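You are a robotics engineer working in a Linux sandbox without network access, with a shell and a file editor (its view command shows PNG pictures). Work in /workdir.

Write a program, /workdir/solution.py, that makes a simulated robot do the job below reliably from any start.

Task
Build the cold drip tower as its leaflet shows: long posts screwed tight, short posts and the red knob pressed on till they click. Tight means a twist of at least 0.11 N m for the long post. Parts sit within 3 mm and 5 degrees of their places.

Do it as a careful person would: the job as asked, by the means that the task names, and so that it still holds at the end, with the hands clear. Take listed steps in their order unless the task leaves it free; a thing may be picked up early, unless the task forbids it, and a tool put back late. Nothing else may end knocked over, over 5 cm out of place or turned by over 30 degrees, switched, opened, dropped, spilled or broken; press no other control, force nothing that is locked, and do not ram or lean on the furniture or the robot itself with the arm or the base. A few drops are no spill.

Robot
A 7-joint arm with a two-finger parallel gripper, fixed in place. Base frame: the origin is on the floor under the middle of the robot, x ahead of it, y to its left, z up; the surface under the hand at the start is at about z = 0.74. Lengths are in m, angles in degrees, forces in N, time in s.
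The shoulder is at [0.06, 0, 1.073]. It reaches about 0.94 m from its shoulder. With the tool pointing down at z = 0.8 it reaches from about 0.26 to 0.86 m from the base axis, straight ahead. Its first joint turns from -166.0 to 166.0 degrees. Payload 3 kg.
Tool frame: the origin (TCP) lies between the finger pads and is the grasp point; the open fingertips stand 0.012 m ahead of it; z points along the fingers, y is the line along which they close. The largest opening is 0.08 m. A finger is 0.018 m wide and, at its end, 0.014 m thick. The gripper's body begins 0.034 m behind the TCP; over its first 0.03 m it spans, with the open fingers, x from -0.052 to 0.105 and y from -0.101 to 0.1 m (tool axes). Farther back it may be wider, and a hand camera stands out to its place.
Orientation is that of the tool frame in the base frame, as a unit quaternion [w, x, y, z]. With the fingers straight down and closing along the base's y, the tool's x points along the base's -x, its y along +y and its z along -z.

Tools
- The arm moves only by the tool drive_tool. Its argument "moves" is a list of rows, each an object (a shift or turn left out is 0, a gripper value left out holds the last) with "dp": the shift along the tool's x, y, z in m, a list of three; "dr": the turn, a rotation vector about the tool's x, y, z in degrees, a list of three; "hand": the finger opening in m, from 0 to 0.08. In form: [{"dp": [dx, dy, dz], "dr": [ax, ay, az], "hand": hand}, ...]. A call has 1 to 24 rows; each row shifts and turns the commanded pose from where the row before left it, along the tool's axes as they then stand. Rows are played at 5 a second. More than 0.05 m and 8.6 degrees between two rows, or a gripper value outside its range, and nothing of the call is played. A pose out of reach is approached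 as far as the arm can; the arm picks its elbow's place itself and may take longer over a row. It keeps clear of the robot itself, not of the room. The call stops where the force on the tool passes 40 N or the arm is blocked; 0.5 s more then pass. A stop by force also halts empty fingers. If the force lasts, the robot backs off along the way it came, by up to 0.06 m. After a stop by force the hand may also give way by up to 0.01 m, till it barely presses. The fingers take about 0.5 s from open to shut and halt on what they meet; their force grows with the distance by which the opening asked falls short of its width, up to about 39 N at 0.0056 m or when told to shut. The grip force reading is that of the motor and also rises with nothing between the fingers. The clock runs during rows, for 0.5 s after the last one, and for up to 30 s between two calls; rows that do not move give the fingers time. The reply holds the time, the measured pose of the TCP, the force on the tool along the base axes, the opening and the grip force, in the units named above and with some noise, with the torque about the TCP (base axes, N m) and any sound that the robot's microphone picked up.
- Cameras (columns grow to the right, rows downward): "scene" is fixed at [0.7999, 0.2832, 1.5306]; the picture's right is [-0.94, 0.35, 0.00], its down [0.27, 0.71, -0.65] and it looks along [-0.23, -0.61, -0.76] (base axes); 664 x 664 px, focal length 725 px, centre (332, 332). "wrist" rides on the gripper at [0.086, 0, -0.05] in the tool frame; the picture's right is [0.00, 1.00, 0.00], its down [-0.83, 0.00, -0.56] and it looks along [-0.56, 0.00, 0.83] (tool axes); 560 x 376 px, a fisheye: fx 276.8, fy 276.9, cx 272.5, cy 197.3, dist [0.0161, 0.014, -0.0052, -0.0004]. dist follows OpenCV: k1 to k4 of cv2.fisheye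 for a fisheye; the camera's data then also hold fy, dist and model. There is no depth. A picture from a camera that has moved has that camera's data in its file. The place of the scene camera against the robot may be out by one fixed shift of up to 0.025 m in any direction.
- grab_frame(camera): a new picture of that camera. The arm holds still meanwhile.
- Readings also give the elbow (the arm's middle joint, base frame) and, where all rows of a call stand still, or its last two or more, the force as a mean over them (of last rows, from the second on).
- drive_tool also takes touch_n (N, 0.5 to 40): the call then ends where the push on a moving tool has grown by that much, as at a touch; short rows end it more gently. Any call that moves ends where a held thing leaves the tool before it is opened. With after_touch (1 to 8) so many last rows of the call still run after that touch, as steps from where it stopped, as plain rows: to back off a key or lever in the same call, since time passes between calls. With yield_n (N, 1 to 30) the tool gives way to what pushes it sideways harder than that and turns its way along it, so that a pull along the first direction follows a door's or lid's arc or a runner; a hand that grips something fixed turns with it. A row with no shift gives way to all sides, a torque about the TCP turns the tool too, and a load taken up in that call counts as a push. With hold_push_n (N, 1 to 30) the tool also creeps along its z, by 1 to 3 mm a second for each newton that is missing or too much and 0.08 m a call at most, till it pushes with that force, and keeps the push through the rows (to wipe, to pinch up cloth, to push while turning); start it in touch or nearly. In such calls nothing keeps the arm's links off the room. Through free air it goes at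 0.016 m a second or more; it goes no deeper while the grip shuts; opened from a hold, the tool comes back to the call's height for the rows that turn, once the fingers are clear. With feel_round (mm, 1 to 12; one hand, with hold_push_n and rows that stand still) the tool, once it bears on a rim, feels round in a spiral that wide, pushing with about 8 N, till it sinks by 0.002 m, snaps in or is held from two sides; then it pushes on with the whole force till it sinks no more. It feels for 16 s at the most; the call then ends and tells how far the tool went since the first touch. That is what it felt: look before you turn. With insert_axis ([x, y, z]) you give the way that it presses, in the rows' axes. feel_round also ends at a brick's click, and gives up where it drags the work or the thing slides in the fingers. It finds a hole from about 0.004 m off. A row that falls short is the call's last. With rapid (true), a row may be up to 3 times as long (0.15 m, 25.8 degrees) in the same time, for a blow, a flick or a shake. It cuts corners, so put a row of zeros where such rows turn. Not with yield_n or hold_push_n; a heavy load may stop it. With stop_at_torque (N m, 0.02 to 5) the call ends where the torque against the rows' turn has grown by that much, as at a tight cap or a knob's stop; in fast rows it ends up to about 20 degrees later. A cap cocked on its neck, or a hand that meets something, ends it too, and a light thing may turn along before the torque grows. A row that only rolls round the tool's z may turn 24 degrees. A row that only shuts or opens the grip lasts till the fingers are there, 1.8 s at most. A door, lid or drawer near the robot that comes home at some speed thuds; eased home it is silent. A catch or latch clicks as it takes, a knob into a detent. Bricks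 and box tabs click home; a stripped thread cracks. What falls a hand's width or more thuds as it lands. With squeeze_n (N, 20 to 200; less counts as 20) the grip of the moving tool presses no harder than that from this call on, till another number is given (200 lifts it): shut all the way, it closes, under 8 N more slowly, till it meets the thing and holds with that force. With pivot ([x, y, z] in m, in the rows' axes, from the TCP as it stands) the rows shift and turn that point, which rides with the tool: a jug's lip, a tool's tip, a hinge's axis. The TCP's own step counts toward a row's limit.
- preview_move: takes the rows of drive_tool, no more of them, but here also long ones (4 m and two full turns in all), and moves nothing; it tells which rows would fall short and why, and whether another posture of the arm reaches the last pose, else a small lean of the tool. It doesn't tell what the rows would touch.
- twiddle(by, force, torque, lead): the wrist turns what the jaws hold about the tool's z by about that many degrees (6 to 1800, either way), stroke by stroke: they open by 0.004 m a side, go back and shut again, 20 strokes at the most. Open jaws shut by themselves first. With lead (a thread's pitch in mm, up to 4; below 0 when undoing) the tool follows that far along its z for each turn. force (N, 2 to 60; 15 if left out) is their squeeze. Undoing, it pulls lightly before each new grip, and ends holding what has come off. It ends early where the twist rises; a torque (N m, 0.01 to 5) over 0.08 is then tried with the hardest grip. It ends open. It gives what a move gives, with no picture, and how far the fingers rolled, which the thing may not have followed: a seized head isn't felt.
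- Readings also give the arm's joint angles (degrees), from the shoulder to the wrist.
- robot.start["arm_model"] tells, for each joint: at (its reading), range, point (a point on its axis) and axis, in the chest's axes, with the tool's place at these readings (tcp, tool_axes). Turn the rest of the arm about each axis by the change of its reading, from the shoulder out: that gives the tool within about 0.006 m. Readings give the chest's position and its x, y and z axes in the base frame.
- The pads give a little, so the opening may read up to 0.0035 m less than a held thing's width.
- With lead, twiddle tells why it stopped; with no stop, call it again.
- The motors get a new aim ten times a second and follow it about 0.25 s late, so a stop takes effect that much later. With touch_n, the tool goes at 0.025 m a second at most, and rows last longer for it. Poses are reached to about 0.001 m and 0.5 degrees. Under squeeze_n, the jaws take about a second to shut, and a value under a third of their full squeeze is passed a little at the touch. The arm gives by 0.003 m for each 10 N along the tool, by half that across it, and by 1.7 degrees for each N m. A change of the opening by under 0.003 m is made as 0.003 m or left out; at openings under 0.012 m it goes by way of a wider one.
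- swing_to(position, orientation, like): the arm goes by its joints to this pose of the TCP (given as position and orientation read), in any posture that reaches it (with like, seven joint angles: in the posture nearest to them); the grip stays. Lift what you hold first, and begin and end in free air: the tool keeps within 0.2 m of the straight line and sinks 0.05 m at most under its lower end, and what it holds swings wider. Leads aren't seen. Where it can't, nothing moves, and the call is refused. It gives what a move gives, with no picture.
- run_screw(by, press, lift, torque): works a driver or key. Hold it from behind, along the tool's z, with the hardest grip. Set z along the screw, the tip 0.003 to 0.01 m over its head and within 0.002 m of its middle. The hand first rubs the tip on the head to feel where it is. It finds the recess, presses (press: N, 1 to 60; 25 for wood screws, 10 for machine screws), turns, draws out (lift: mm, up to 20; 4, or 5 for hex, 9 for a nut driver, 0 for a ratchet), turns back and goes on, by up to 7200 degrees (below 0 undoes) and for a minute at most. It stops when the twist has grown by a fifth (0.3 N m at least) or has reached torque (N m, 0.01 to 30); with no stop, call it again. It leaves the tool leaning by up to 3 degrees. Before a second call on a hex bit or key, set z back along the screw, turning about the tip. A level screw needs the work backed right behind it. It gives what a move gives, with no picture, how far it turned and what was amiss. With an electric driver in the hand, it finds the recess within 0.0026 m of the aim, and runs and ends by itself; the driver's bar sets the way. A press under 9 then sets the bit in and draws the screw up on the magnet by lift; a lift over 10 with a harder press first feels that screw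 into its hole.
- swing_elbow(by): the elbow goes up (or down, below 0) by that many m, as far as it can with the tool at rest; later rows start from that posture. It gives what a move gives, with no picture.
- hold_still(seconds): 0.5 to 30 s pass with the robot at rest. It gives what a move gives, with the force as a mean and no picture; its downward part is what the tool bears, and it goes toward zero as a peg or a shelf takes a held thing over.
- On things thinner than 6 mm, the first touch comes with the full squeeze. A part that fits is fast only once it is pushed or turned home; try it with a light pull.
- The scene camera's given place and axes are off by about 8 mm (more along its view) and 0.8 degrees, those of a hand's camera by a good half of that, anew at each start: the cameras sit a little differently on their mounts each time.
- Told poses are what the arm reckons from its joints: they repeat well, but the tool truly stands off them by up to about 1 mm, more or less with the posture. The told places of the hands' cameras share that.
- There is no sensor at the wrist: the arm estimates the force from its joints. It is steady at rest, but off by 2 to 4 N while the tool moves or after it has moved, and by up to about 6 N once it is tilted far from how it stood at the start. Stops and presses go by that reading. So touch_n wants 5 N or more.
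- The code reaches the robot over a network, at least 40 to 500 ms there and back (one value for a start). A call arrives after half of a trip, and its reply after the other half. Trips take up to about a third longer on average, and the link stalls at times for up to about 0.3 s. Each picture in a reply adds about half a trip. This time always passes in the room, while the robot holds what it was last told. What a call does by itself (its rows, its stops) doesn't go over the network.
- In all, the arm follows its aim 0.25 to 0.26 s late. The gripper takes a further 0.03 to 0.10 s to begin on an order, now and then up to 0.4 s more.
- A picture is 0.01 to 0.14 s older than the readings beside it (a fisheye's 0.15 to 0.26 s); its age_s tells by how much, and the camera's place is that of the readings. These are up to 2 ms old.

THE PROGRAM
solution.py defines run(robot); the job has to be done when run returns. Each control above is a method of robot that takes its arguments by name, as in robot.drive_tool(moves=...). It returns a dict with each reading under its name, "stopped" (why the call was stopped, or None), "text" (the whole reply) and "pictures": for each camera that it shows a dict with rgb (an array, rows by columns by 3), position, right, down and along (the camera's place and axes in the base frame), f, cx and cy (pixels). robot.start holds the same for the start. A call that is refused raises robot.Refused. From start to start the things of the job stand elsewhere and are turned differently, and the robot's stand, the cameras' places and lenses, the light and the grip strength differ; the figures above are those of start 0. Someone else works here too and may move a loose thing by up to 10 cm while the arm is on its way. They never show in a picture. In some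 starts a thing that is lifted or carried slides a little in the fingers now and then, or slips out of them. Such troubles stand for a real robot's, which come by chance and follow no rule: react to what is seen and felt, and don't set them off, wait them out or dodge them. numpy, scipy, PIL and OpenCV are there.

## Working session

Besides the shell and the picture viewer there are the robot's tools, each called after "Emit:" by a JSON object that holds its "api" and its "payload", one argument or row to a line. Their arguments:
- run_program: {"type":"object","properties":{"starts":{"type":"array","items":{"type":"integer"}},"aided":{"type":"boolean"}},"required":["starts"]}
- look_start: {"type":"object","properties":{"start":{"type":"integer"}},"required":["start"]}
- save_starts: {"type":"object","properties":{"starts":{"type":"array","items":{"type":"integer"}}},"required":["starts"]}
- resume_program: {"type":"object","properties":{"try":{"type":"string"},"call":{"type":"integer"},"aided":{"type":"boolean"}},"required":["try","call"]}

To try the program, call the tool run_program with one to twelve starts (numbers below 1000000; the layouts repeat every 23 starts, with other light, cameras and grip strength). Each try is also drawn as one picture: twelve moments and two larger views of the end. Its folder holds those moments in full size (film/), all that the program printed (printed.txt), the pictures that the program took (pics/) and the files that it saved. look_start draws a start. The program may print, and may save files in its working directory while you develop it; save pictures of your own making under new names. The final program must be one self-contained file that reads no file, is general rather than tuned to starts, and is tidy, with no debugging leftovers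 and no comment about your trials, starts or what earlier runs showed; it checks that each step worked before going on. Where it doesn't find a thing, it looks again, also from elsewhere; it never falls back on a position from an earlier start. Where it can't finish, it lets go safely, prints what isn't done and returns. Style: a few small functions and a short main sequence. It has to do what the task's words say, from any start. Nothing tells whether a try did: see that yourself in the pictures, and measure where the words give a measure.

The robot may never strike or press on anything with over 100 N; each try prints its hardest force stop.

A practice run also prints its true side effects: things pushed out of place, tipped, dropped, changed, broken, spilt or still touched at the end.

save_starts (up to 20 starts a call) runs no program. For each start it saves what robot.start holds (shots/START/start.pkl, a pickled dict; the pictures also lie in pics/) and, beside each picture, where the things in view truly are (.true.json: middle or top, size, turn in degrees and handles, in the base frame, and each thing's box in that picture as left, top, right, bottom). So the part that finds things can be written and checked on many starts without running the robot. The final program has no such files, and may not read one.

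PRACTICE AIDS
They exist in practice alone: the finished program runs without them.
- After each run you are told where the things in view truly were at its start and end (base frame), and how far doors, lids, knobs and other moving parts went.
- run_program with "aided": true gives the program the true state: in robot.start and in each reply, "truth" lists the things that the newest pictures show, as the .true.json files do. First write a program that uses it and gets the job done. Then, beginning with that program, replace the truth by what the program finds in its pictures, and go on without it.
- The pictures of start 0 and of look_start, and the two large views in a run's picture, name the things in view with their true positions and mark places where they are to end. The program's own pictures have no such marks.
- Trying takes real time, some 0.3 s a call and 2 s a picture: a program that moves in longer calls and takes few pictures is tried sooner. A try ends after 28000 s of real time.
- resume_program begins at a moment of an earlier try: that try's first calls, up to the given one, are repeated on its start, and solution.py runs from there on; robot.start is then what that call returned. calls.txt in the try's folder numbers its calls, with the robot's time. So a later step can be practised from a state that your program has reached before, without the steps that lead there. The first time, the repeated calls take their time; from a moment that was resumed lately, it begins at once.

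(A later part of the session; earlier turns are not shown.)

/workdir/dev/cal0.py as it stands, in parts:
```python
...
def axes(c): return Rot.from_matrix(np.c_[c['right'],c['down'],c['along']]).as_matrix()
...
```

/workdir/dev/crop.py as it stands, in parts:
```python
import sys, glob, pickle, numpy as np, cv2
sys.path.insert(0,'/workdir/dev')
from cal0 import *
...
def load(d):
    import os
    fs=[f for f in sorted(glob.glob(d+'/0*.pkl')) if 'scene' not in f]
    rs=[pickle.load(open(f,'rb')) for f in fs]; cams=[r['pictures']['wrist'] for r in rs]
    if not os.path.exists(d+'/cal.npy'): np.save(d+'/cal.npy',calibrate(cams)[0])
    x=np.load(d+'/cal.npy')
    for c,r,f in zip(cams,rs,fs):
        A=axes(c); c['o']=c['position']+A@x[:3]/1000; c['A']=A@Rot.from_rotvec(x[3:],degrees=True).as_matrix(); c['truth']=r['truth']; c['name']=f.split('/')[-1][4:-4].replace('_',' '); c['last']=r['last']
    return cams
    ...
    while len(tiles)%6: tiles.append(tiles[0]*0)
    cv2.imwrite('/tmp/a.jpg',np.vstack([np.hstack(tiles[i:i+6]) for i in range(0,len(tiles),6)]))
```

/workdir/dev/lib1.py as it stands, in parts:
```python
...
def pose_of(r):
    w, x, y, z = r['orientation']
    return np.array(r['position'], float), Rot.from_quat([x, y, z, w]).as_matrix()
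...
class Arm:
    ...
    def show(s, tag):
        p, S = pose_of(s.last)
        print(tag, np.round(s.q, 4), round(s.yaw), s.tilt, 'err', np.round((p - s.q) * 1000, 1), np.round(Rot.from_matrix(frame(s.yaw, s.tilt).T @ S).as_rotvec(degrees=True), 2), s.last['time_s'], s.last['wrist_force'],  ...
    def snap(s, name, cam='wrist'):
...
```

```bash
mkdir -p /workdir/src; cd /workdir; cat > src/a_model.py <<'E'
"""Builds the cold drip tower of the leaflet.

Lengths are in mm and angles in degrees, except where they pass to or from the robot.
"""
from collections import namedtuple
from itertools import combinations, product

import cv2
import numpy as np
from scipy.optimize import least_squares
from scipy.spatial.transform import Rotation

TABLE = 740.0
UP = np.array([0.0, 0.0, 1.0])
SHOULDER = np.array([60.0, 0.0, 1073.0])


class Trouble(Exception):
    """A step did not work."""


# ---------------------------------------------------------------- shapes

Solid = namedtuple("Solid", "round hx hy z0 z1 x y")
Ring = namedtuple("Ring", "r z x y", defaults=(0, 0))


def cyl(r, z0, z1, x=0, y=0):
    return Solid(True, r, r, z0, z1, x, y)


def box(hx, hy, z0, z1, x=0, y=0):
    return Solid(False, hx, hy, z0, z1, x, y)


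def corners(d):
    return [(d, d), (-d, d), (-d, -d), (d, -d)]


LONG_AT, SHORT_AT = corners(53), corners(34)

# Each kind of part: its solids, and further circles that show on it. The origin is under its middle.
SHAPES = {
    "base": ([box(70, 70, 0, 24), cyl(32.5, 24, 36)] + [cyl(2.5, 24, 34, *c) for c in LONG_AT],
             [Ring(29, 36)]),
    "coaster": ([cyl(27.5, 0, 8)], []),
    "carafe": ([cyl(27, 0, 44), cyl(22.5, 56, 60)], [Ring(19.5, 60)]),
    "collar": ([cyl(23, 5, 15), cyl(18, 0, 5)], []),
    "long post": ([cyl(11, 0, 105), cyl(4.3, 105, 117)], []),
    "large shelf": ([box(65, 65, 0, 10)] + [cyl(3, 10, 20, *c) for c in SHORT_AT],
                    [Ring(22, 10)] + [Ring(5, 10, *c) for c in LONG_AT]),
    "amber glass": ([cyl(27.3, 18, 56), cyl(21, 0, 18)], [Ring(24.5, 56)]),
    "filter": ([cyl(18, 0, 5), cyl(4, 5, 43)], []),
    "spreader": ([cyl(27, 5, 15), cyl(22, 0, 5)], [Ring(24.5, 15)]),
    "short post": ([cyl(8, 0, 66), cyl(3.5, 66, 76)], []),
    "small shelf": ([box(44, 44, 0, 10)], [Ring(20.5, 10)] + [Ring(4.2, 10, *c) for c in SHORT_AT]),
    "blue glass": ([cyl(29.3, 12, 56), cyl(20, 0, 12)], [Ring(26.5, 56)]),
    "rod": ([cyl(4, 0, 71)], []),
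    "lid": ([cyl(29, 5, 14), cyl(24, 0, 5)], [Ring(4.7, 14)]),
    "knob": ([cyl(10, 0, 16)], []),
    "stand": ([box(20, 20, 0, 5), cyl(10, 5, 26)], []),
}


def turn(vector):
    return Rotation.from_rotvec(vector, degrees=True).as_matrix()


def turn_between(a, b):
    """The rotation vector that takes axes a to axes b, in the axes a."""
    return Rotation.from_matrix(a.T @ b).as_rotvec(degrees=True)


def heading(v):
    return float(np.degrees(np.arctan2(v[1], v[0])))


def azimuth(p):
    return heading(p[:2] - SHOULDER[:2])


def polar(angle, r, z):
    return turn(UP * angle) @ [r, 0, z] + SHOULDER * [1, 1, 0]


def length(v):
    return np.linalg.norm(v, axis=-1)


class Thing:
    """A rigid shape at a place."""

    def __init__(self, kind, pos, rot=None, solids=None):
        self.kind, self.pos = kind, np.array(pos, float)
        self.rot = np.eye(3) if rot is None else rot
        self.solids, self.rings = SHAPES.get(kind, (solids, []))

    def at(self, pos, rot=None):
        return Thing(self.kind, pos, self.rot if rot is None else rot, self.solids)

    def world(self, points):
        return np.asarray(points, float) @ self.rot.T + self.pos

    def local(self, points):
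        return (points - self.pos) @ self.rot

    @property
    def height(self):
        return max(s.z1 for s in self.solids)

    @property
    def radius(self):
        return self.solids[0].hx * (1 if self.solids[0].round else 1.42)

    @property
    def middle(self):
        return self.world(UP * self.height / 2)

    @property
    def lean(self):
        return float(np.degrees(np.arccos(np.clip(self.rot[2, 2], -1, 1))))

    def nudged(self, step):
        """Shifted by step[:3] and turned about its middle by step[3:]."""
        spin = turn(step[3:])
        return self.at(self.middle + spin @ (self.pos - self.middle) + step[:3], spin @ self.rot)

    def distance(self, points):
        """How far the points are from the shape; below zero inside it."""
        p, best = self.local(points), np.inf
        for s in self.solids:
            x, y = abs(p[..., 0] - s.x), abs(p[..., 1] - s.y)
            gaps = [np.hypot(x, y) - s.hx] if s.round else [x - s.hx, y - s.hy]
            gaps = np.array(gaps + [np.maximum(s.z0 - p[..., 2], p[..., 2] - s.z1)])
            outside = np.sqrt((np.maximum(gaps, 0) ** 2).sum(0))
            best = np.minimum(best, outside + np.minimum(gaps.max(0), 0))
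        return best

    def hides(self, eye, points, margin):
        """Which points the shape, grown by the margin, hides from the eye."""
        start = self.local(eye)
        way = self.local(points) - start + 1e-9
        hidden = np.zeros(way.shape[:-1], bool)
        for s in self.solids:
            low = np.array([s.x - s.hx, s.y - s.hy, s.z0]) - margin
            high = np.array([s.x + s.hx, s.y + s.hy, s.z1]) + margin
            a, b = (low - start) / way, (high - start) / way
            enter, leave = np.minimum(a, b).max(-1), np.maximum(a, b).min(-1)
            if s.round:
                off = start[:2] - (s.x, s.y)
                flat = (way[..., :2] ** 2).sum(-1)
                mid = -(way[..., :2] @ off) / flat
                half = np.sqrt(np.maximum(mid ** 2 - (off @ off - (s.hx + margin) ** 2) / flat, 0))
                enter, leave = np.maximum(enter, mid - half), np.minimum(leave, mid + half)
            hidden |= np.maximum(enter, 0) < np.minimum(leave, 1)
        return hidden

    def curves(self, eye, spacing):
        """The edges and outlines as seen from the eye: chains of points in the thing's own axes."""
        def line(a, b):
            return np.linspace(a, b, int(length(np.subtract(a, b)) / spacing) + 2)

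        def circle(r, z, x, y):
            a = np.linspace(0, 2 * np.pi, max(9, int(6.3 * r / spacing)))
            return np.c_[x + r * np.cos(a), y + r * np.sin(a), z + 0 * a]

        eye, chains = self.local(eye), [circle(*ring) for ring in self.rings]
        for s in self.solids:
            if s.round:
                chains += [circle(s.hx, z, s.x, s.y) for z in (s.z0, s.z1)]
                off = eye[:2] - (s.x, s.y)
                spread = np.arccos(min(1, s.hx / (length(off) + 1e-9)))
                for a in np.arctan2(off[1], off[0]) + np.array([-spread, spread]):
                    x, y = s.x + s.hx * np.cos(a), s.y + s.hx * np.sin(a)
                    chains.append(line((x, y, s.z0), (x, y, s.z1)))
            else:
                for z, (i, (u, v)) in product((s.z0, s.z1), enumerate(corners(1))):
                    a, b = corners(1)[i - 1]
                    chains.append(line((s.x + u * s.hx, s.y + v * s.hy, z), (s.x + a * s.hx, s.y + b * s.hy, z)))
        return chains


def hand_shape(opening):
    """The fingers, the gripper's body and its fittings, in the tool's axes."""
    solids = [box(20, 101, -62, -35), box(31, 103, -110, -62), box(12, 15, -88, -51, -41),
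              box(19, 14, -76, -40, 87), box(25, 7, -100, -66, 55)]
    for side in (-1, 1):
        y = side * opening / 2
        solids += [box(9.5, 7, -10, 12, 0, y + side * 7), box(10.5, 7, -20, -10, 0, y + side * 14),
                   box(10.5, 7, -35, -20, 0, y + side * 19)]
    return solids
E
cat > src/b_see.py <<'E'


# ---------------------------------------------------------------- pictures

def sample(image, uv):
    """The image's values at the pixel places uv, of any shape."""
    flat = uv.reshape(-1, 2).astype(np.float32)
    padded = np.resize(flat, (len(flat) // 1024 + 1, 1024, 2))
    values = cv2.remap(image, padded, None, cv2.INTER_LINEAR, borderMode=cv2.BORDER_REPLICATE)
    return values.reshape(-1, *image.shape[2:])[:len(flat)].reshape(uv.shape[:-1] + image.shape[2:])


class View:
    """A picture of the wrist camera, with where the camera and the hand stood."""

    def __init__(self, picture, tool, tool_axes, opening):
        self.rgb = np.asarray(picture["rgb"], np.uint8)
        self.focal = np.array([picture["f"], picture["fy"]])
        self.centre = np.array([picture["cx"], picture["cy"]])
        self.lens = np.r_[np.asarray(picture["dist"], float)[::-1], 1.0]
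        self.eye = np.array(picture["position"]) * 1000
        self.axes = Rotation.from_matrix(np.c_[picture["right"], picture["down"], picture["along"]]).as_matrix()
        self.hand = Thing("hand", tool, tool_axes, hand_shape(opening))
        self.tone = np.log(cv2.GaussianBlur(self.rgb.astype(np.float32), (0, 0), 0.7) + 25)
        gx, gy = (cv2.Sobel(self.tone, cv2.CV_32F, i, 1 - i) / 8 for i in (1, 0))
        xx, xy, yy = (gx * gx).sum(2), (gx * gy).sum(2), (gy * gy).sum(2)
        self.grain = float(np.sqrt(np.median(xx + yy))) + 0.004
        self.flow = np.dstack([xx - yy, 2 * xy]) / (xx + yy + (2.5 * self.grain) ** 2)[..., None]

    def correct(self, error, mount):
        """Takes the camera's mounting error out; the hand's place then follows from the camera's."""
        self.hand = self.hand.at(self.eye + self.axes @ mount[0], self.axes @ mount[1])
        self.eye, self.axes = self.eye + self.axes @ error[:3], self.axes @ turn(error[3:])

    def project(self, points):
        q = (points - self.eye) @ self.axes
        r = np.hypot(q[..., 0], q[..., 1]) + 1e-9
        angle = np.arctan2(r, q[..., 2])
        return self.centre + self.focal * q[..., :2] * (angle * np.polyval(self.lens, np.minimum(angle, 1.4) ** 2) / r)[..., None]

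    def rays(self, uv):
        """Unit rays through pixels, in the camera's axes."""
        m = (uv - self.centre) / self.focal
        angle = r = length(m) + 1e-9
        for _ in range(5):
            angle = r / np.polyval(self.lens, angle ** 2)
        return np.concatenate([m * (np.sin(angle) / r)[..., None], np.cos(angle)[..., None]], -1)

    def inside(self, uv):
        size = np.array(self.rgb.shape[1::-1])
        return (uv > 4).all(-1) & (uv < size - 5).all(-1) & (length((uv - self.centre) / self.focal) < 1.07)

    def outline(self, thing, others, spacing=3.0):
        """The thing's visible edge points in its own axes, and their normals in the picture."""
        step = spacing * length(thing.middle - self.eye) / self.focal[0]
        chains = thing.curves(self.eye, step)
        starts, ends = np.vstack([c[:-1] for c in chains]), np.vstack([c[1:] for c in chains])
        own = np.vstack([c[1:] for c in chains])
        ahead = np.vstack([np.vstack([c[2:], c[1] if length(c[0] - c[-1]) < 1e-6 else c[-1]]) for c in chains])
        points = thing.world(own)
        along = self.project(thing.world(ahead)) - self.project(thing.world(starts))
        seen = self.inside(self.project(points)) & ~thing.hides(self.eye, points, -0.2) & (length(along) > 0.8)
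        for other in [self.hand] + list(others):
            if seen.any():
                seen[seen] = ~other.hides(self.eye, points[seen], 0.6 if other is self.hand else -0.2)
        self.ids = np.concatenate([[i] * (len(c) - 1) for i, c in enumerate(chains)])[seen]  #DEV
        along = along[seen] / length(along[seen])[:, None]
        return own[seen], np.c_[-along[:, 1], along[:, 0]]

    def edge_offsets(self, uv, normals, reach):
        """How far along each normal the nearest clear edge lies, and how clear it is (0 to 1)."""
        steps = np.arange(-reach - 2, reach + 2.1, 0.5)
        tones = sample(self.tone, uv[:, None] + steps[:, None] * normals[:, None])
        slope = length(tones[:, 2:] - tones[:, :-2])
        left, mid, right, steps = slope[:, :-2], slope[:, 1:-1], slope[:, 2:], steps[2:-2]
        peaks = np.sqrt(mid) * ((mid >= left) & (mid > right)) * np.exp(-(steps / reach) ** 2)
        best = np.arange(len(uv)), peaks.argmax(1)
        a, b, c = left[best], mid[best], right[best]
        offsets = steps[best[1]] + np.clip(0.25 * (c - a) / (2 * b - a - c + 1e-9), -0.25, 0.25)
        agree = self.agreement(uv + offsets[:, None] * normals, normals)
        return offsets, np.clip(agree, 0, 1) * (peaks[best] > 0)

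    def agreement(self, uv, normals):
        """Near 1 where the picture has an edge across the normal; 0 on average elsewhere."""
        x, y = normals[..., 0], normals[..., 1]
        flow = sample(self.flow, uv)
        return flow[..., 0] * (x * x - y * y) + flow[..., 1] * 2 * x * y


Fit = namedtuple("Fit", "thing score count")
FLAT = (30, 30, 0.01, 0.01, 0.01, 20)


def slide(thing, views, others, reach, step, turns=(0,), rises=(0,)):
    """The place within reach at which the thing's outline best meets the edges of the pictures."""
    span = np.arange(-reach, reach + 0.01, step)
    shifts, best = np.array(list(product(span, span, rises)), float), (-np.inf, thing)
    for angle in turns:
        trial, total, count = thing.nudged(np.r_[0, 0, 0, 0, 0, angle]), np.zeros(len(shifts)), 20
        for view in views:
            own, normals = view.outline(trial, others, 5.0)
            if len(own):
                total += view.agreement(view.project(trial.world(own) + shifts[:, None]), normals).sum(1)
                count += len(own)
        if total.max() / count > best[0] and total.any():
            best = total.max() / count, trial.at(trial.pos + shifts[total.argmax()])
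    return best[1]


def refine(thing, views, others, freedom=FLAT, reaches=(3, 2.5, 2, 1.5, 1.5, 1.5)):
    """Fits the thing's outline to the edges. The freedom tells how far it may shift and turn."""
    moved, prior = np.zeros(6), np.diag(1 / np.square(freedom, dtype=float))
    for reach in reaches:
        rows, probes = [], [thing.nudged(step) for step in np.eye(6) * 0.05]
        for view in views:
            own, normals = view.outline(thing, others)
            if len(own):
                uv = view.project(thing.world(own))
                slopes = [((view.project(p.world(own)) - uv) * normals).sum(1) / 0.05 for p in probes]
                rows.append(np.column_stack(slopes + list(view.edge_offsets(uv, normals, reach))))
        if not rows:
            return Fit(thing, 0.0, 0)
        rows = np.vstack(rows)
        slopes, offsets, clear = rows[:, :6], rows[:, 6], rows[:, 7]
        if thing.solids[0].round:
            slopes[:, 3:] -= np.outer(slopes[:, 3:] @ thing.rot[:, 2], thing.rot[:, 2])
        step = np.zeros(6)
        for _ in range(4):
            weights = clear / (1 + ((offsets - slopes @ step) / (0.35 * reach)) ** 2)
            step = np.linalg.solve(slopes.T * weights @ slopes + prior, slopes.T @ (weights * offsets) - prior @ moved)
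        thing, moved = thing.nudged(step), moved + step
    score = float(np.mean(clear * np.exp(-(offsets - slopes @ step) ** 2)))
    return Fit(thing, score, len(rows))
E
cat > dev/common.py <<'E'
import sys, glob, pickle, os, time
import numpy as np, cv2
sys.path.insert(0,'/workdir/dev')
np.set_printoptions(suppress=True, linewidth=170, precision=2)
for f in sorted(glob.glob('/workdir/src/[a-y]_*.py')): exec(compile(open(f).read(), f, 'exec'))
NAMES={'drip tower base':'base','cork coaster':'coaster','glass carafe':'carafe','carafe collar':'collar','amber grounds glass':'amber glass','filter disc':'filter','spreader dish':'spreader','blue water glass':'blue glass','valve rod':'rod','water glass lid':'lid','valve knob':'knob'}
def truth_things(T):
    out=[]
    for t in T:
        k=NAMES.get(t['name'],t['name'])
        if k in SHAPES: out.append(Thing(k,np.r_[t['centre'][:2],t['foot_top_z'][0]]*1000,turn(UP*t['yaw'])))
    return out
def raw_views(d):
    vs=[]
    for f in sorted(glob.glob(d+'/0*.pkl')):
        r=pickle.load(open(f,'rb'))
        if 'wrist' not in r['pictures']: continue
        l=r['last']; w,x,y,z=l['orientation']
        v=View(r['pictures']['wrist'],np.array(l['position'])*1000,Rotation.from_quat([x,y,z,w]).as_matrix(),l['grip_width']*1000)
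        v.truth=truth_things(r.get('truth',[])); n=f.split('/')[-1][4:-4].replace('_',' '); v.name=NAMES.get(n,n); vs.append(v)
    return vs
def old_views(d):
    vs=raw_views(d)
    if not os.path.exists(d+'/cal.npy'):
        import crop; crop.load(d)
    mount=(np.mean([(v.hand.pos-v.eye)@v.axes for v in vs],0),Rotation.from_matrix([v.axes.T@v.hand.rot for v in vs]).mean().as_matrix())
    for v in vs: v.correct(np.load(d+'/cal.npy'),mount)
    return vs
def overlay(v,things,others=(),size=330,focus=None,label='',gain=1.0):
    if focus is None: x0,y0,w,h=0,0,560,376; s=size/560
    else:
        uv=v.project(focus.world(np.vstack(focus.curves(v.eye,3)))); c=(uv.max(0)+uv.min(0))/2; w=h=min(560,max(40,(uv.max(0)-uv.min(0)).max()*1.25)); x0,y0=c-w/2; s=size/w
    im=cv2.warpAffine(v.rgb[:,:,::-1].copy(),np.array([[s,0,-x0*s],[0,s,-y0*s]],float),(size,int(round(h*s))),flags=cv2.INTER_CUBIC)
    im=np.clip(im*gain,0,255).astype('u1')
    for t in things:
        own,n=v.outline(t,[o for o in others if o is not t]) if t.kind!='hand' else (np.vstack(t.curves(v.eye,2)),0)
        for p in (v.project(t.world(own))-[x0,y0])*s: cv2.circle(im,(int(p[0]*16),int(p[1]*16)),10,(0,255,0) if t.kind!='collar' else (255,0,255),-1,cv2.LINE_AA,4)
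    cv2.putText(im,label,(3,12),0,.42,(0,0,255),1)
    return im
def sheet(tiles,cols,path='/tmp/a.jpg'):
    h=max(t.shape[0] for t in tiles); tiles=[cv2.copyMakeBorder(t,0,h-t.shape[0],0,0,0) for t in tiles]
    while len(tiles)%cols: tiles.append(tiles[0]*0)
    cv2.imwrite(path,np.vstack([np.hstack(tiles[i:i+cols]) for i in range(0,len(tiles),cols)]))
def dims(kind,obs):
    """obs: list of (thing, view, others). Regress radius/height corrections per curve."""
    t=obs[0][0]; labels=[f'ring r{r.r} z{r.z}' for r in t.rings]; cen=[(r.x,r.y,True) for r in t.rings]
    for s in t.solids:
        if s.round: labels+=[f'circ r{s.hx} z{s.z0}',f'circ r{s.hx} z{s.z1}',f'side r{s.hx}',f'side r{s.hx}']; cen+=[(s.x,s.y,True)]*4
        else: labels+=[f'sq {s.hx} z{s.z0}']*4+[f'sq {s.hx} z{s.z1}']*4; cen+=[(s.x,s.y,False)]*8
    cen=np.array(cen,float); rows={}
    for t,v,others in obs:
        own,n=v.outline(t,others,1.5)
        if not len(own): continue
        ids=v.ids; uv=v.project(t.world(own)); off,cl=v.edge_offsets(uv,n,3)
        rad=own[:,:2]-cen[ids,:2]; sq=np.sign(rad)*(abs(rad)>=abs(rad).max(1)[:,None]); rad=np.where(cen[ids,2:]>0,rad/length(rad)[:,None],sq)
        J=[((v.project(t.world(own+d*.1))-uv)*n).sum(1)*10 for d in (np.c_[rad,rad[:,0]*0],UP,np.c_[np.sign(cen[ids,:2]),rad[:,0]*0])]
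        for i,r in zip(ids,np.c_[J[0],J[1],J[2],off,cl]): rows.setdefault(labels[i],[]).append(r)
    for l,r in rows.items():
        r=np.array(r); x=np.zeros(3)
        if len(r)<12: continue
        for it in range(15):
            w=r[:,4]/(1+((r[:,3]-r[:,:3]@x)/max(.4,2-it*.3))**2); x=np.linalg.solve(r[:,:3].T*w@r[:,:3]+np.eye(3)*.5,r[:,:3].T@(w*r[:,3]))
        print(f'   {kind:12s} {l:18s} n={len(r):5d} dr={x[0]:5.2f} dz={x[1]:5.2f} dpos={x[2]:5.2f} support={np.mean(r[:,4]*np.exp(-(r[:,3]-r[:,:3]@x)**2)):.2f}')
E
cat > dev/dims.py <<'E'
from common import *
obs={}; tiles=[]
for d in ['runs/005_start8','runs/005_start17','runs/006_start9']:
    vs=old_views(d); things={}
    for v in vs[::-1]:
        for t in v.truth:
            if not any(o.kind==t.kind and (length(o.pos-t.pos)<20 or 'post' not in t.kind) for o in things.values()): things[len(things)]=t
    things=list(things.values()); rod=[t for t in things if t.kind=='rod'][0]
    things.append(slide(Thing('stand',rod.pos-UP*6),vs,[rod],2,1,range(0,90,5)))
    for t in things:
        others=[o for o in things if o is not t]
        near=sorted([v for v in vs if v.inside(v.project(t.middle))],key=lambda v:length(v.eye-t.middle))[:4]
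        f=refine(t,near,others)
        if len(sys.argv)>1: print(d[-7:],t.kind,(f.thing.pos-t.pos),round(f.score,2),f.count)
        for v in near:
            g=refine(f.thing,[v],others,(.3,.3,.05,.01,.01,.1)).thing
            obs.setdefault(t.kind,[]).append((g,v,others))
for k,o in obs.items():
    o.sort(key=lambda a:length(a[1].eye-a[0].middle)); dims(k,o[:6])
    for t,v,others in (o[0],o[2]) if k in('base','amber glass','blue glass','carafe','stand','large shelf','long post','spreader') else o[:1]: tiles.append(overlay(v,[t],others,focus=t,label=k,gain=1.4))
sheet(tiles,6)
E
time python3 dev/dims.py
```

```text
real	0m3.989s
user	0m3.457s
sys	0m0.557s
```

View /tmp/a.jpg

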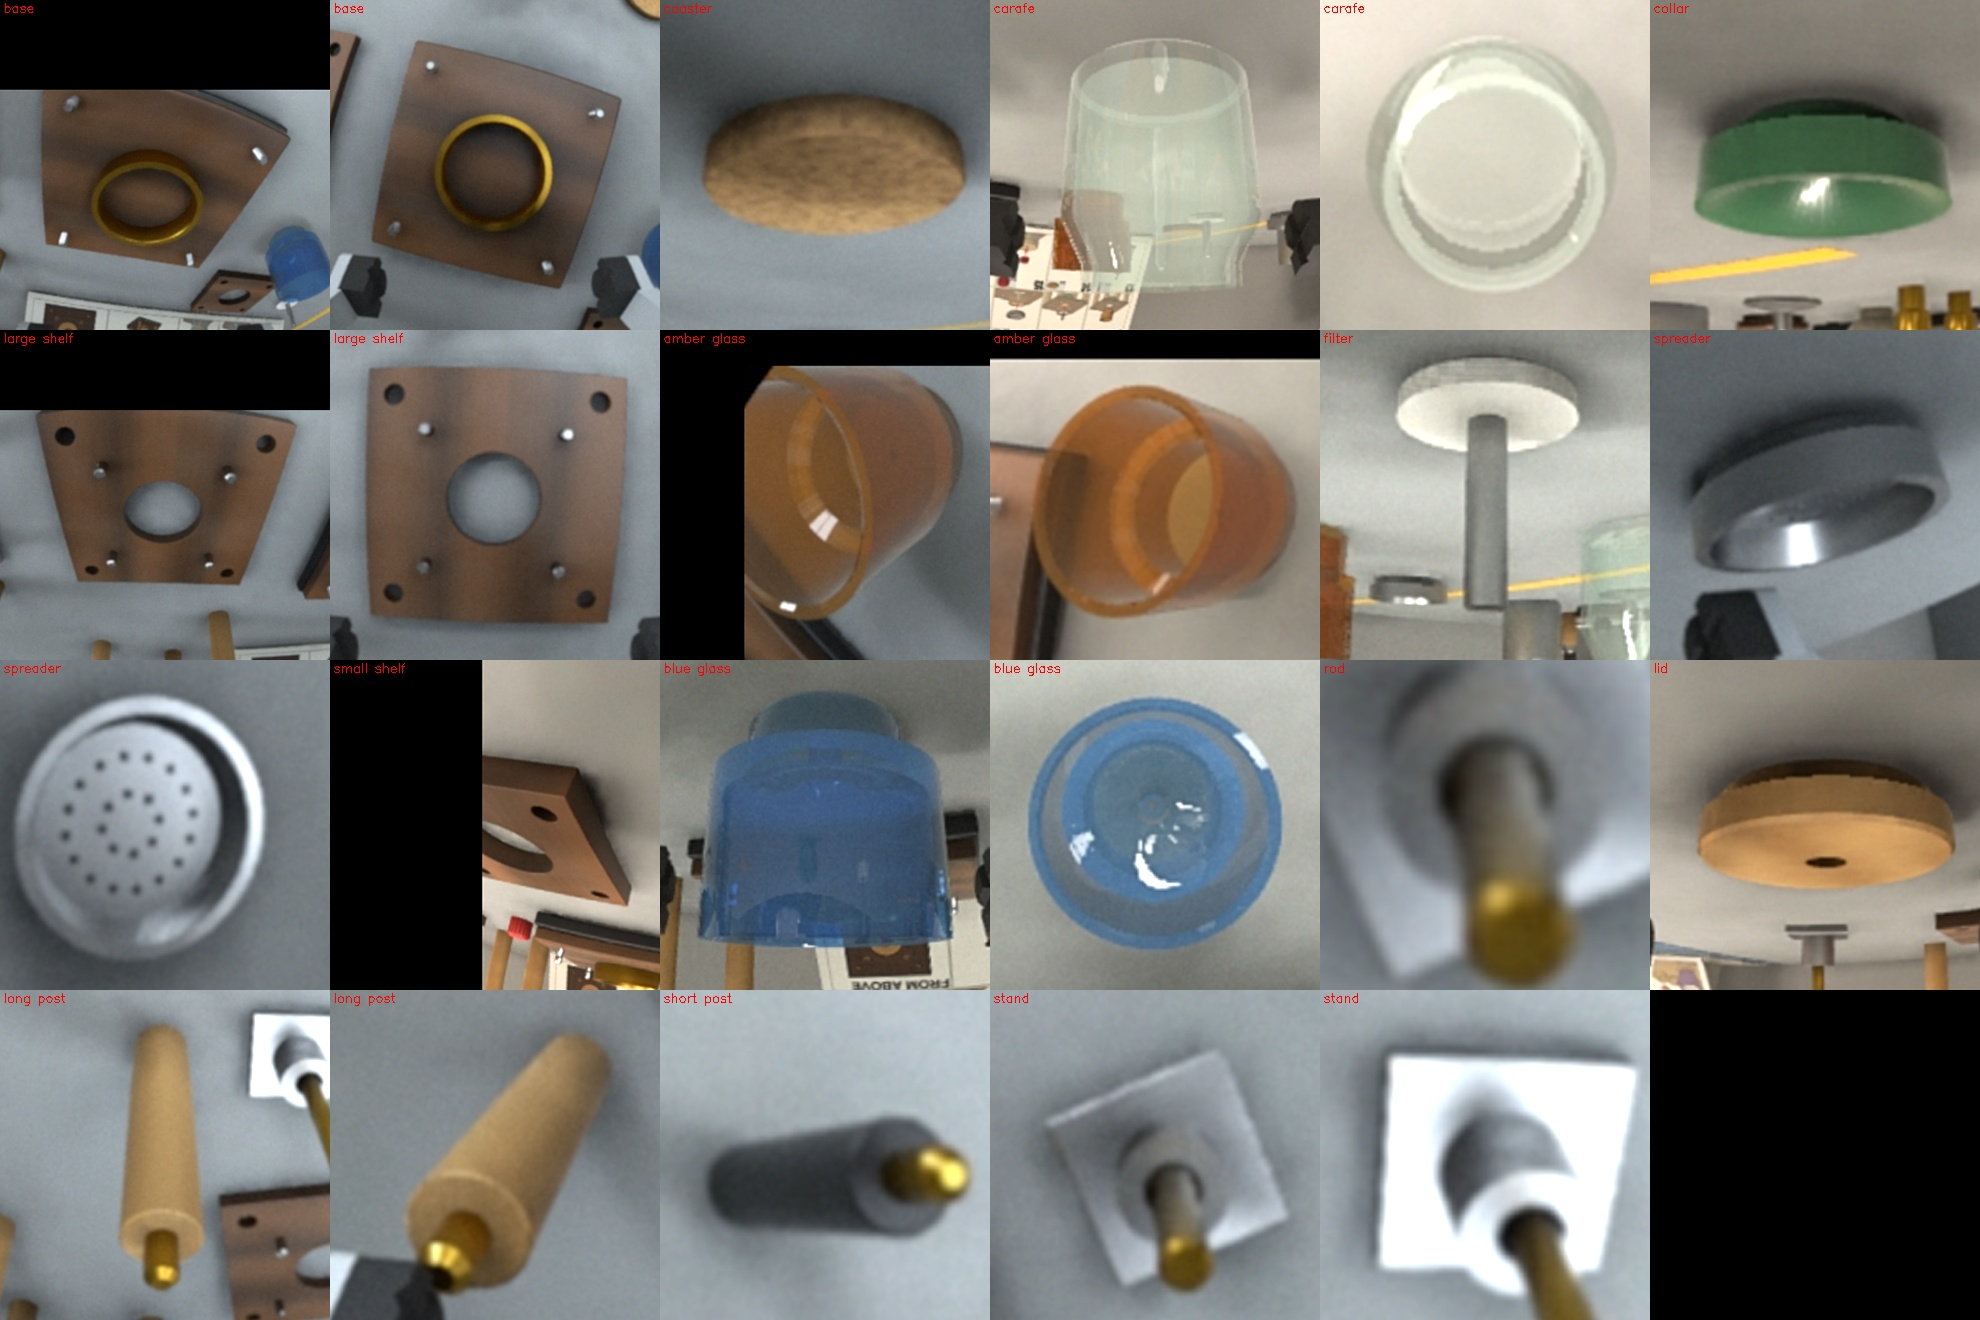

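```bash
cd /workdir; python3 - <<'E'
import re
s=open('src/a_model.py').read()
s=s.replace('''    """The fingers, the gripper's body and its fittings, in the tool's axes."""
    solids = [box(20, 101, -62, -35), box(31, 103, -110, -62), box(12, 15, -88, -51, -41),
              box(19, 14, -76, -40, 87), box(25, 7, -100, -66, 55)]
''','''    """The gripper's body and its fingers, in the tool's axes."""
    solids = [box(20, 101, -62, -35), box(31, 103, -110, -62)]
''')
s=s.replace('''def hand_shape(''','''FITTINGS = [box(12, 15, -88, -51, -41), box(19, 14, -76, -40, 87), box(25, 7, -100, -66, 55), cyl(55, -260, -110)]


def hand_shape(''')
open('src/a_model.py','w').write(s)
E
python3 dev/dims.py
```

```text
   base         ring r29 z36       n=  797 dr=-0.10 dz=-0.91 dpos= 0.00 support=0.48
   base         sq 70 z0           n=  341 dr=-0.14 dz=-0.39 dpos= 0.00 support=0.72
   base         sq 70 z24          n= 2361 dr=-0.07 dz=-0.35 dpos= 0.00 support=0.16
   base         circ r32.5 z24     n=  314 dr= 0.43 dz=-0.43 dpos= 0.00 support=0.36
   base         circ r32.5 z36     n=  895 dr= 0.55 dz=-1.06 dpos= 0.00 support=0.55
   base         side r32.5         n=   88 dr= 0.30 dz=-0.00 dpos= 0.00 support=0.35
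   base         circ r2.5 z24      n=  158 dr=-0.22 dz= 0.89 dpos=-0.50 support=0.16
   base         circ r2.5 z34      n=  251 dr=-0.86 dz=-0.85 dpos= 0.35 support=0.08
   base         side r2.5          n=  351 dr=-0.02 dz= 0.00 dpos=-1.28 support=0.17
   coaster      circ r27.5 z0      n=  400 dr=-0.12 dz= 0.23 dpos= 0.00 support=0.56
   coaster      circ r27.5 z8      n= 1056 dr=-0.25 dz=-0.66 dpos= 0.00 support=0.47
   coaster      side r27.5         n=   80 dr=-0.68 dz= 0.00 dpos= 0.00 support=0.40
   carafe       ring r19.5 z60     n=  496 dr=-0.30 dz=-0.31 dpos= 0.00 support=0.27
   carafe       circ r27 z0        n=  409 dr= 0.33 dz= 1.33 dpos= 0.00 support=0.19
   carafe       circ r27 z44       n=  710 dr=-0.09 dz=-0.47 dpos= 0.00 support=0.14
   carafe       side r27           n=  429 dr=-0.01 dz=-0.00 dpos= 0.00 support=0.18
   carafe       circ r22.5 z56     n=  446 dr=-0.20 dz=-1.24 dpos= 0.00 support=0.18
   carafe       circ r22.5 z60     n=  616 dr=-0.33 dz=-0.42 dpos= 0.00 support=0.18
   carafe       side r22.5         n=   38 dr=-0.41 dz= 0.00 dpos= 0.00 support=0.20
   collar       circ r23 z5        n=  419 dr=-0.85 dz=-0.27 dpos= 0.00 support=0.38
   collar       circ r23 z15       n=  925 dr=-0.30 dz=-0.31 dpos= 0.00 support=0.63
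   collar       side r23           n=  114 dr=-0.72 dz=-0.00 dpos= 0.00 support=0.41
   collar       circ r18 z0        n=  166 dr=-1.09 dz=-0.09 dpos= 0.00 support=0.24
   large shelf  ring r22 z10       n=  651 dr= 0.80 dz=-1.46 dpos= 0.00 support=0.47
   large shelf  ring r5 z10        n=  548 dr=-0.51 dz=-0.86 dpos=-2.09 support=0.22
   large shelf  sq 65 z0           n=  439 dr= 0.17 dz= 1.03 dpos= 0.00 support=0.84
   large shelf  sq 65 z10          n= 2271 dr=-0.36 dz=-1.41 dpos= 0.00 support=0.58
   large shelf  circ r3 z10        n=  193 dr=-0.57 dz=-0.90 dpos=-0.75 support=0.29
   large shelf  circ r3 z20        n=  316 dr=-0.27 dz=-0.99 dpos=-0.72 support=0.26
   large shelf  side r3            n=  332 dr=-0.42 dz= 0.00 dpos=-0.55 support=0.20
   amber glass  ring r24.5 z56     n=  672 dr= 0.48 dz= 0.34 dpos= 0.00 support=0.36
   amber glass  circ r27.3 z18     n=  420 dr=-0.35 dz= 0.10 dpos= 0.00 support=0.43
   amber glass  circ r27.3 z56     n=  745 dr=-0.44 dz=-1.38 dpos= 0.00 support=0.52
   amber glass  side r27.3         n=  324 dr=-0.18 dz= 0.00 dpos= 0.00 support=0.64
   amber glass  circ r21 z0        n=  189 dr= 0.56 dz=-0.99 dpos= 0.00 support=0.69
   filter       circ r18 z0        n=  324 dr=-0.26 dz=-0.37 dpos= 0.00 support=0.68
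   filter       circ r18 z5        n=  689 dr= 0.04 dz=-0.79 dpos= 0.00 support=0.77
   filter       side r18           n=   34 dr=-0.23 dz= 0.00 dpos= 0.00 support=0.72
   filter       circ r4 z5         n=   92 dr=-0.26 dz=-0.90 dpos= 0.00 support=0.63
   filter       circ r4 z43        n=  141 dr=-0.45 dz=-0.55 dpos= 0.00 support=0.33
   filter       side r4            n=  387 dr=-0.13 dz=-0.00 dpos= 0.00 support=0.60
   spreader     ring r24.5 z15     n=  814 dr=-0.68 dz=-0.51 dpos= 0.00 support=0.41
   spreader     circ r27 z5        n=  426 dr=-0.30 dz=-0.12 dpos= 0.00 support=0.41
   spreader     circ r27 z15       n=  892 dr=-0.07 dz=-0.84 dpos= 0.00 support=0.51
   spreader     side r27           n=  114 dr=-0.34 dz=-0.00 dpos= 0.00 support=0.47
   spreader     circ r22 z0        n=   95 dr= 1.01 dz= 0.67 dpos= 0.00 support=0.25
   small shelf  ring r20.5 z10     n=  544 dr= 0.38 dz=-1.11 dpos= 0.00 support=0.66
   small shelf  ring r4.2 z10      n=  404 dr=-0.38 dz=-0.87 dpos=-1.27 support=0.46
   small shelf  sq 44 z0           n=  439 dr=-0.55 dz=-0.36 dpos= 0.00 support=0.84
   small shelf  sq 44 z10          n= 1464 dr=-0.45 dz=-1.14 dpos= 0.00 support=0.70
   blue glass   ring r26.5 z56     n= 1014 dr= 0.44 dz=-0.67 dpos= 0.00 support=0.25
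   blue glass   circ r29.3 z12     n=  423 dr=-0.55 dz= 0.76 dpos= 0.00 support=0.47
   blue glass   circ r29.3 z56     n= 1113 dr=-0.68 dz=-1.01 dpos= 0.00 support=0.33
   blue glass   side r29.3         n=  441 dr=-0.29 dz=-0.00 dpos= 0.00 support=0.53
   blue glass   circ r20 z0        n=  103 dr=-0.33 dz=-0.65 dpos= 0.00 support=0.27
   rod          circ r4 z71        n=  130 dr=-0.70 dz=-0.89 dpos= 0.00 support=0.35
   rod          side r4            n=  335 dr=-0.56 dz= 0.00 dpos= 0.00 support=0.66
   lid          ring r4.7 z14      n=  169 dr=-0.77 dz=-0.61 dpos= 0.00 support=0.34
   lid          circ r29 z5        n=  440 dr=-0.27 dz= 0.38 dpos= 0.00 support=0.37
   lid          circ r29 z14       n=  995 dr=-0.78 dz=-0.73 dpos= 0.00 support=0.38
   lid          side r29           n=   92 dr=-0.04 dz=-0.00 dpos= 0.00 support=0.31
   lid          circ r24 z0        n=  144 dr= 0.08 dz=-0.07 dpos= 0.00 support=0.64
   long post    circ r11 z0        n=  219 dr=-0.08 dz=-1.51 dpos= 0.00 support=0.66
   long post    circ r11 z105      n=  259 dr=-0.53 dz=-1.32 dpos= 0.00 support=0.24
   long post    side r11           n= 1167 dr=-0.15 dz=-0.00 dpos= 0.00 support=0.63
   long post    circ r4.3 z105     n=   68 dr=-0.02 dz=-1.08 dpos= 0.00 support=0.37
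   long post    circ r4.3 z117     n=   86 dr=-0.45 dz=-1.37 dpos= 0.00 support=0.25
   long post    side r4.3          n=   98 dr=-0.12 dz= 0.00 dpos= 0.00 support=0.52
   short post   circ r8 z0         n=  155 dr=-0.48 dz=-0.60 dpos= 0.00 support=0.68
   short post   circ r8 z66        n=  163 dr=-0.23 dz=-1.65 dpos= 0.00 support=0.23
   short post   side r8            n=  671 dr=-0.28 dz= 0.00 dpos= 0.00 support=0.56
   short post   circ r3.5 z66      n=   45 dr= 0.31 dz=-0.98 dpos= 0.00 support=0.28
   short post   circ r3.5 z76      n=   77 dr=-0.11 dz=-1.20 dpos= 0.00 support=0.32
   short post   side r3.5          n=   78 dr=-0.21 dz= 0.00 dpos= 0.00 support=0.33
   stand        sq 20 z0           n=  302 dr=-0.32 dz=-1.35 dpos= 0.00 support=0.45
   stand        sq 20 z5           n=  686 dr=-0.13 dz= 0.02 dpos= 0.00 support=0.62
   stand        circ r10 z5        n=  142 dr=-0.05 dz=-1.08 dpos= 0.00 support=0.48
   stand        circ r10 z26       n=  246 dr= 1.34 dz=-0.17 dpos= 0.00 support=0.31
   stand        side r10           n=   98 dr= 0.48 dz= 0.00 dpos= 0.00 support=0.40
```

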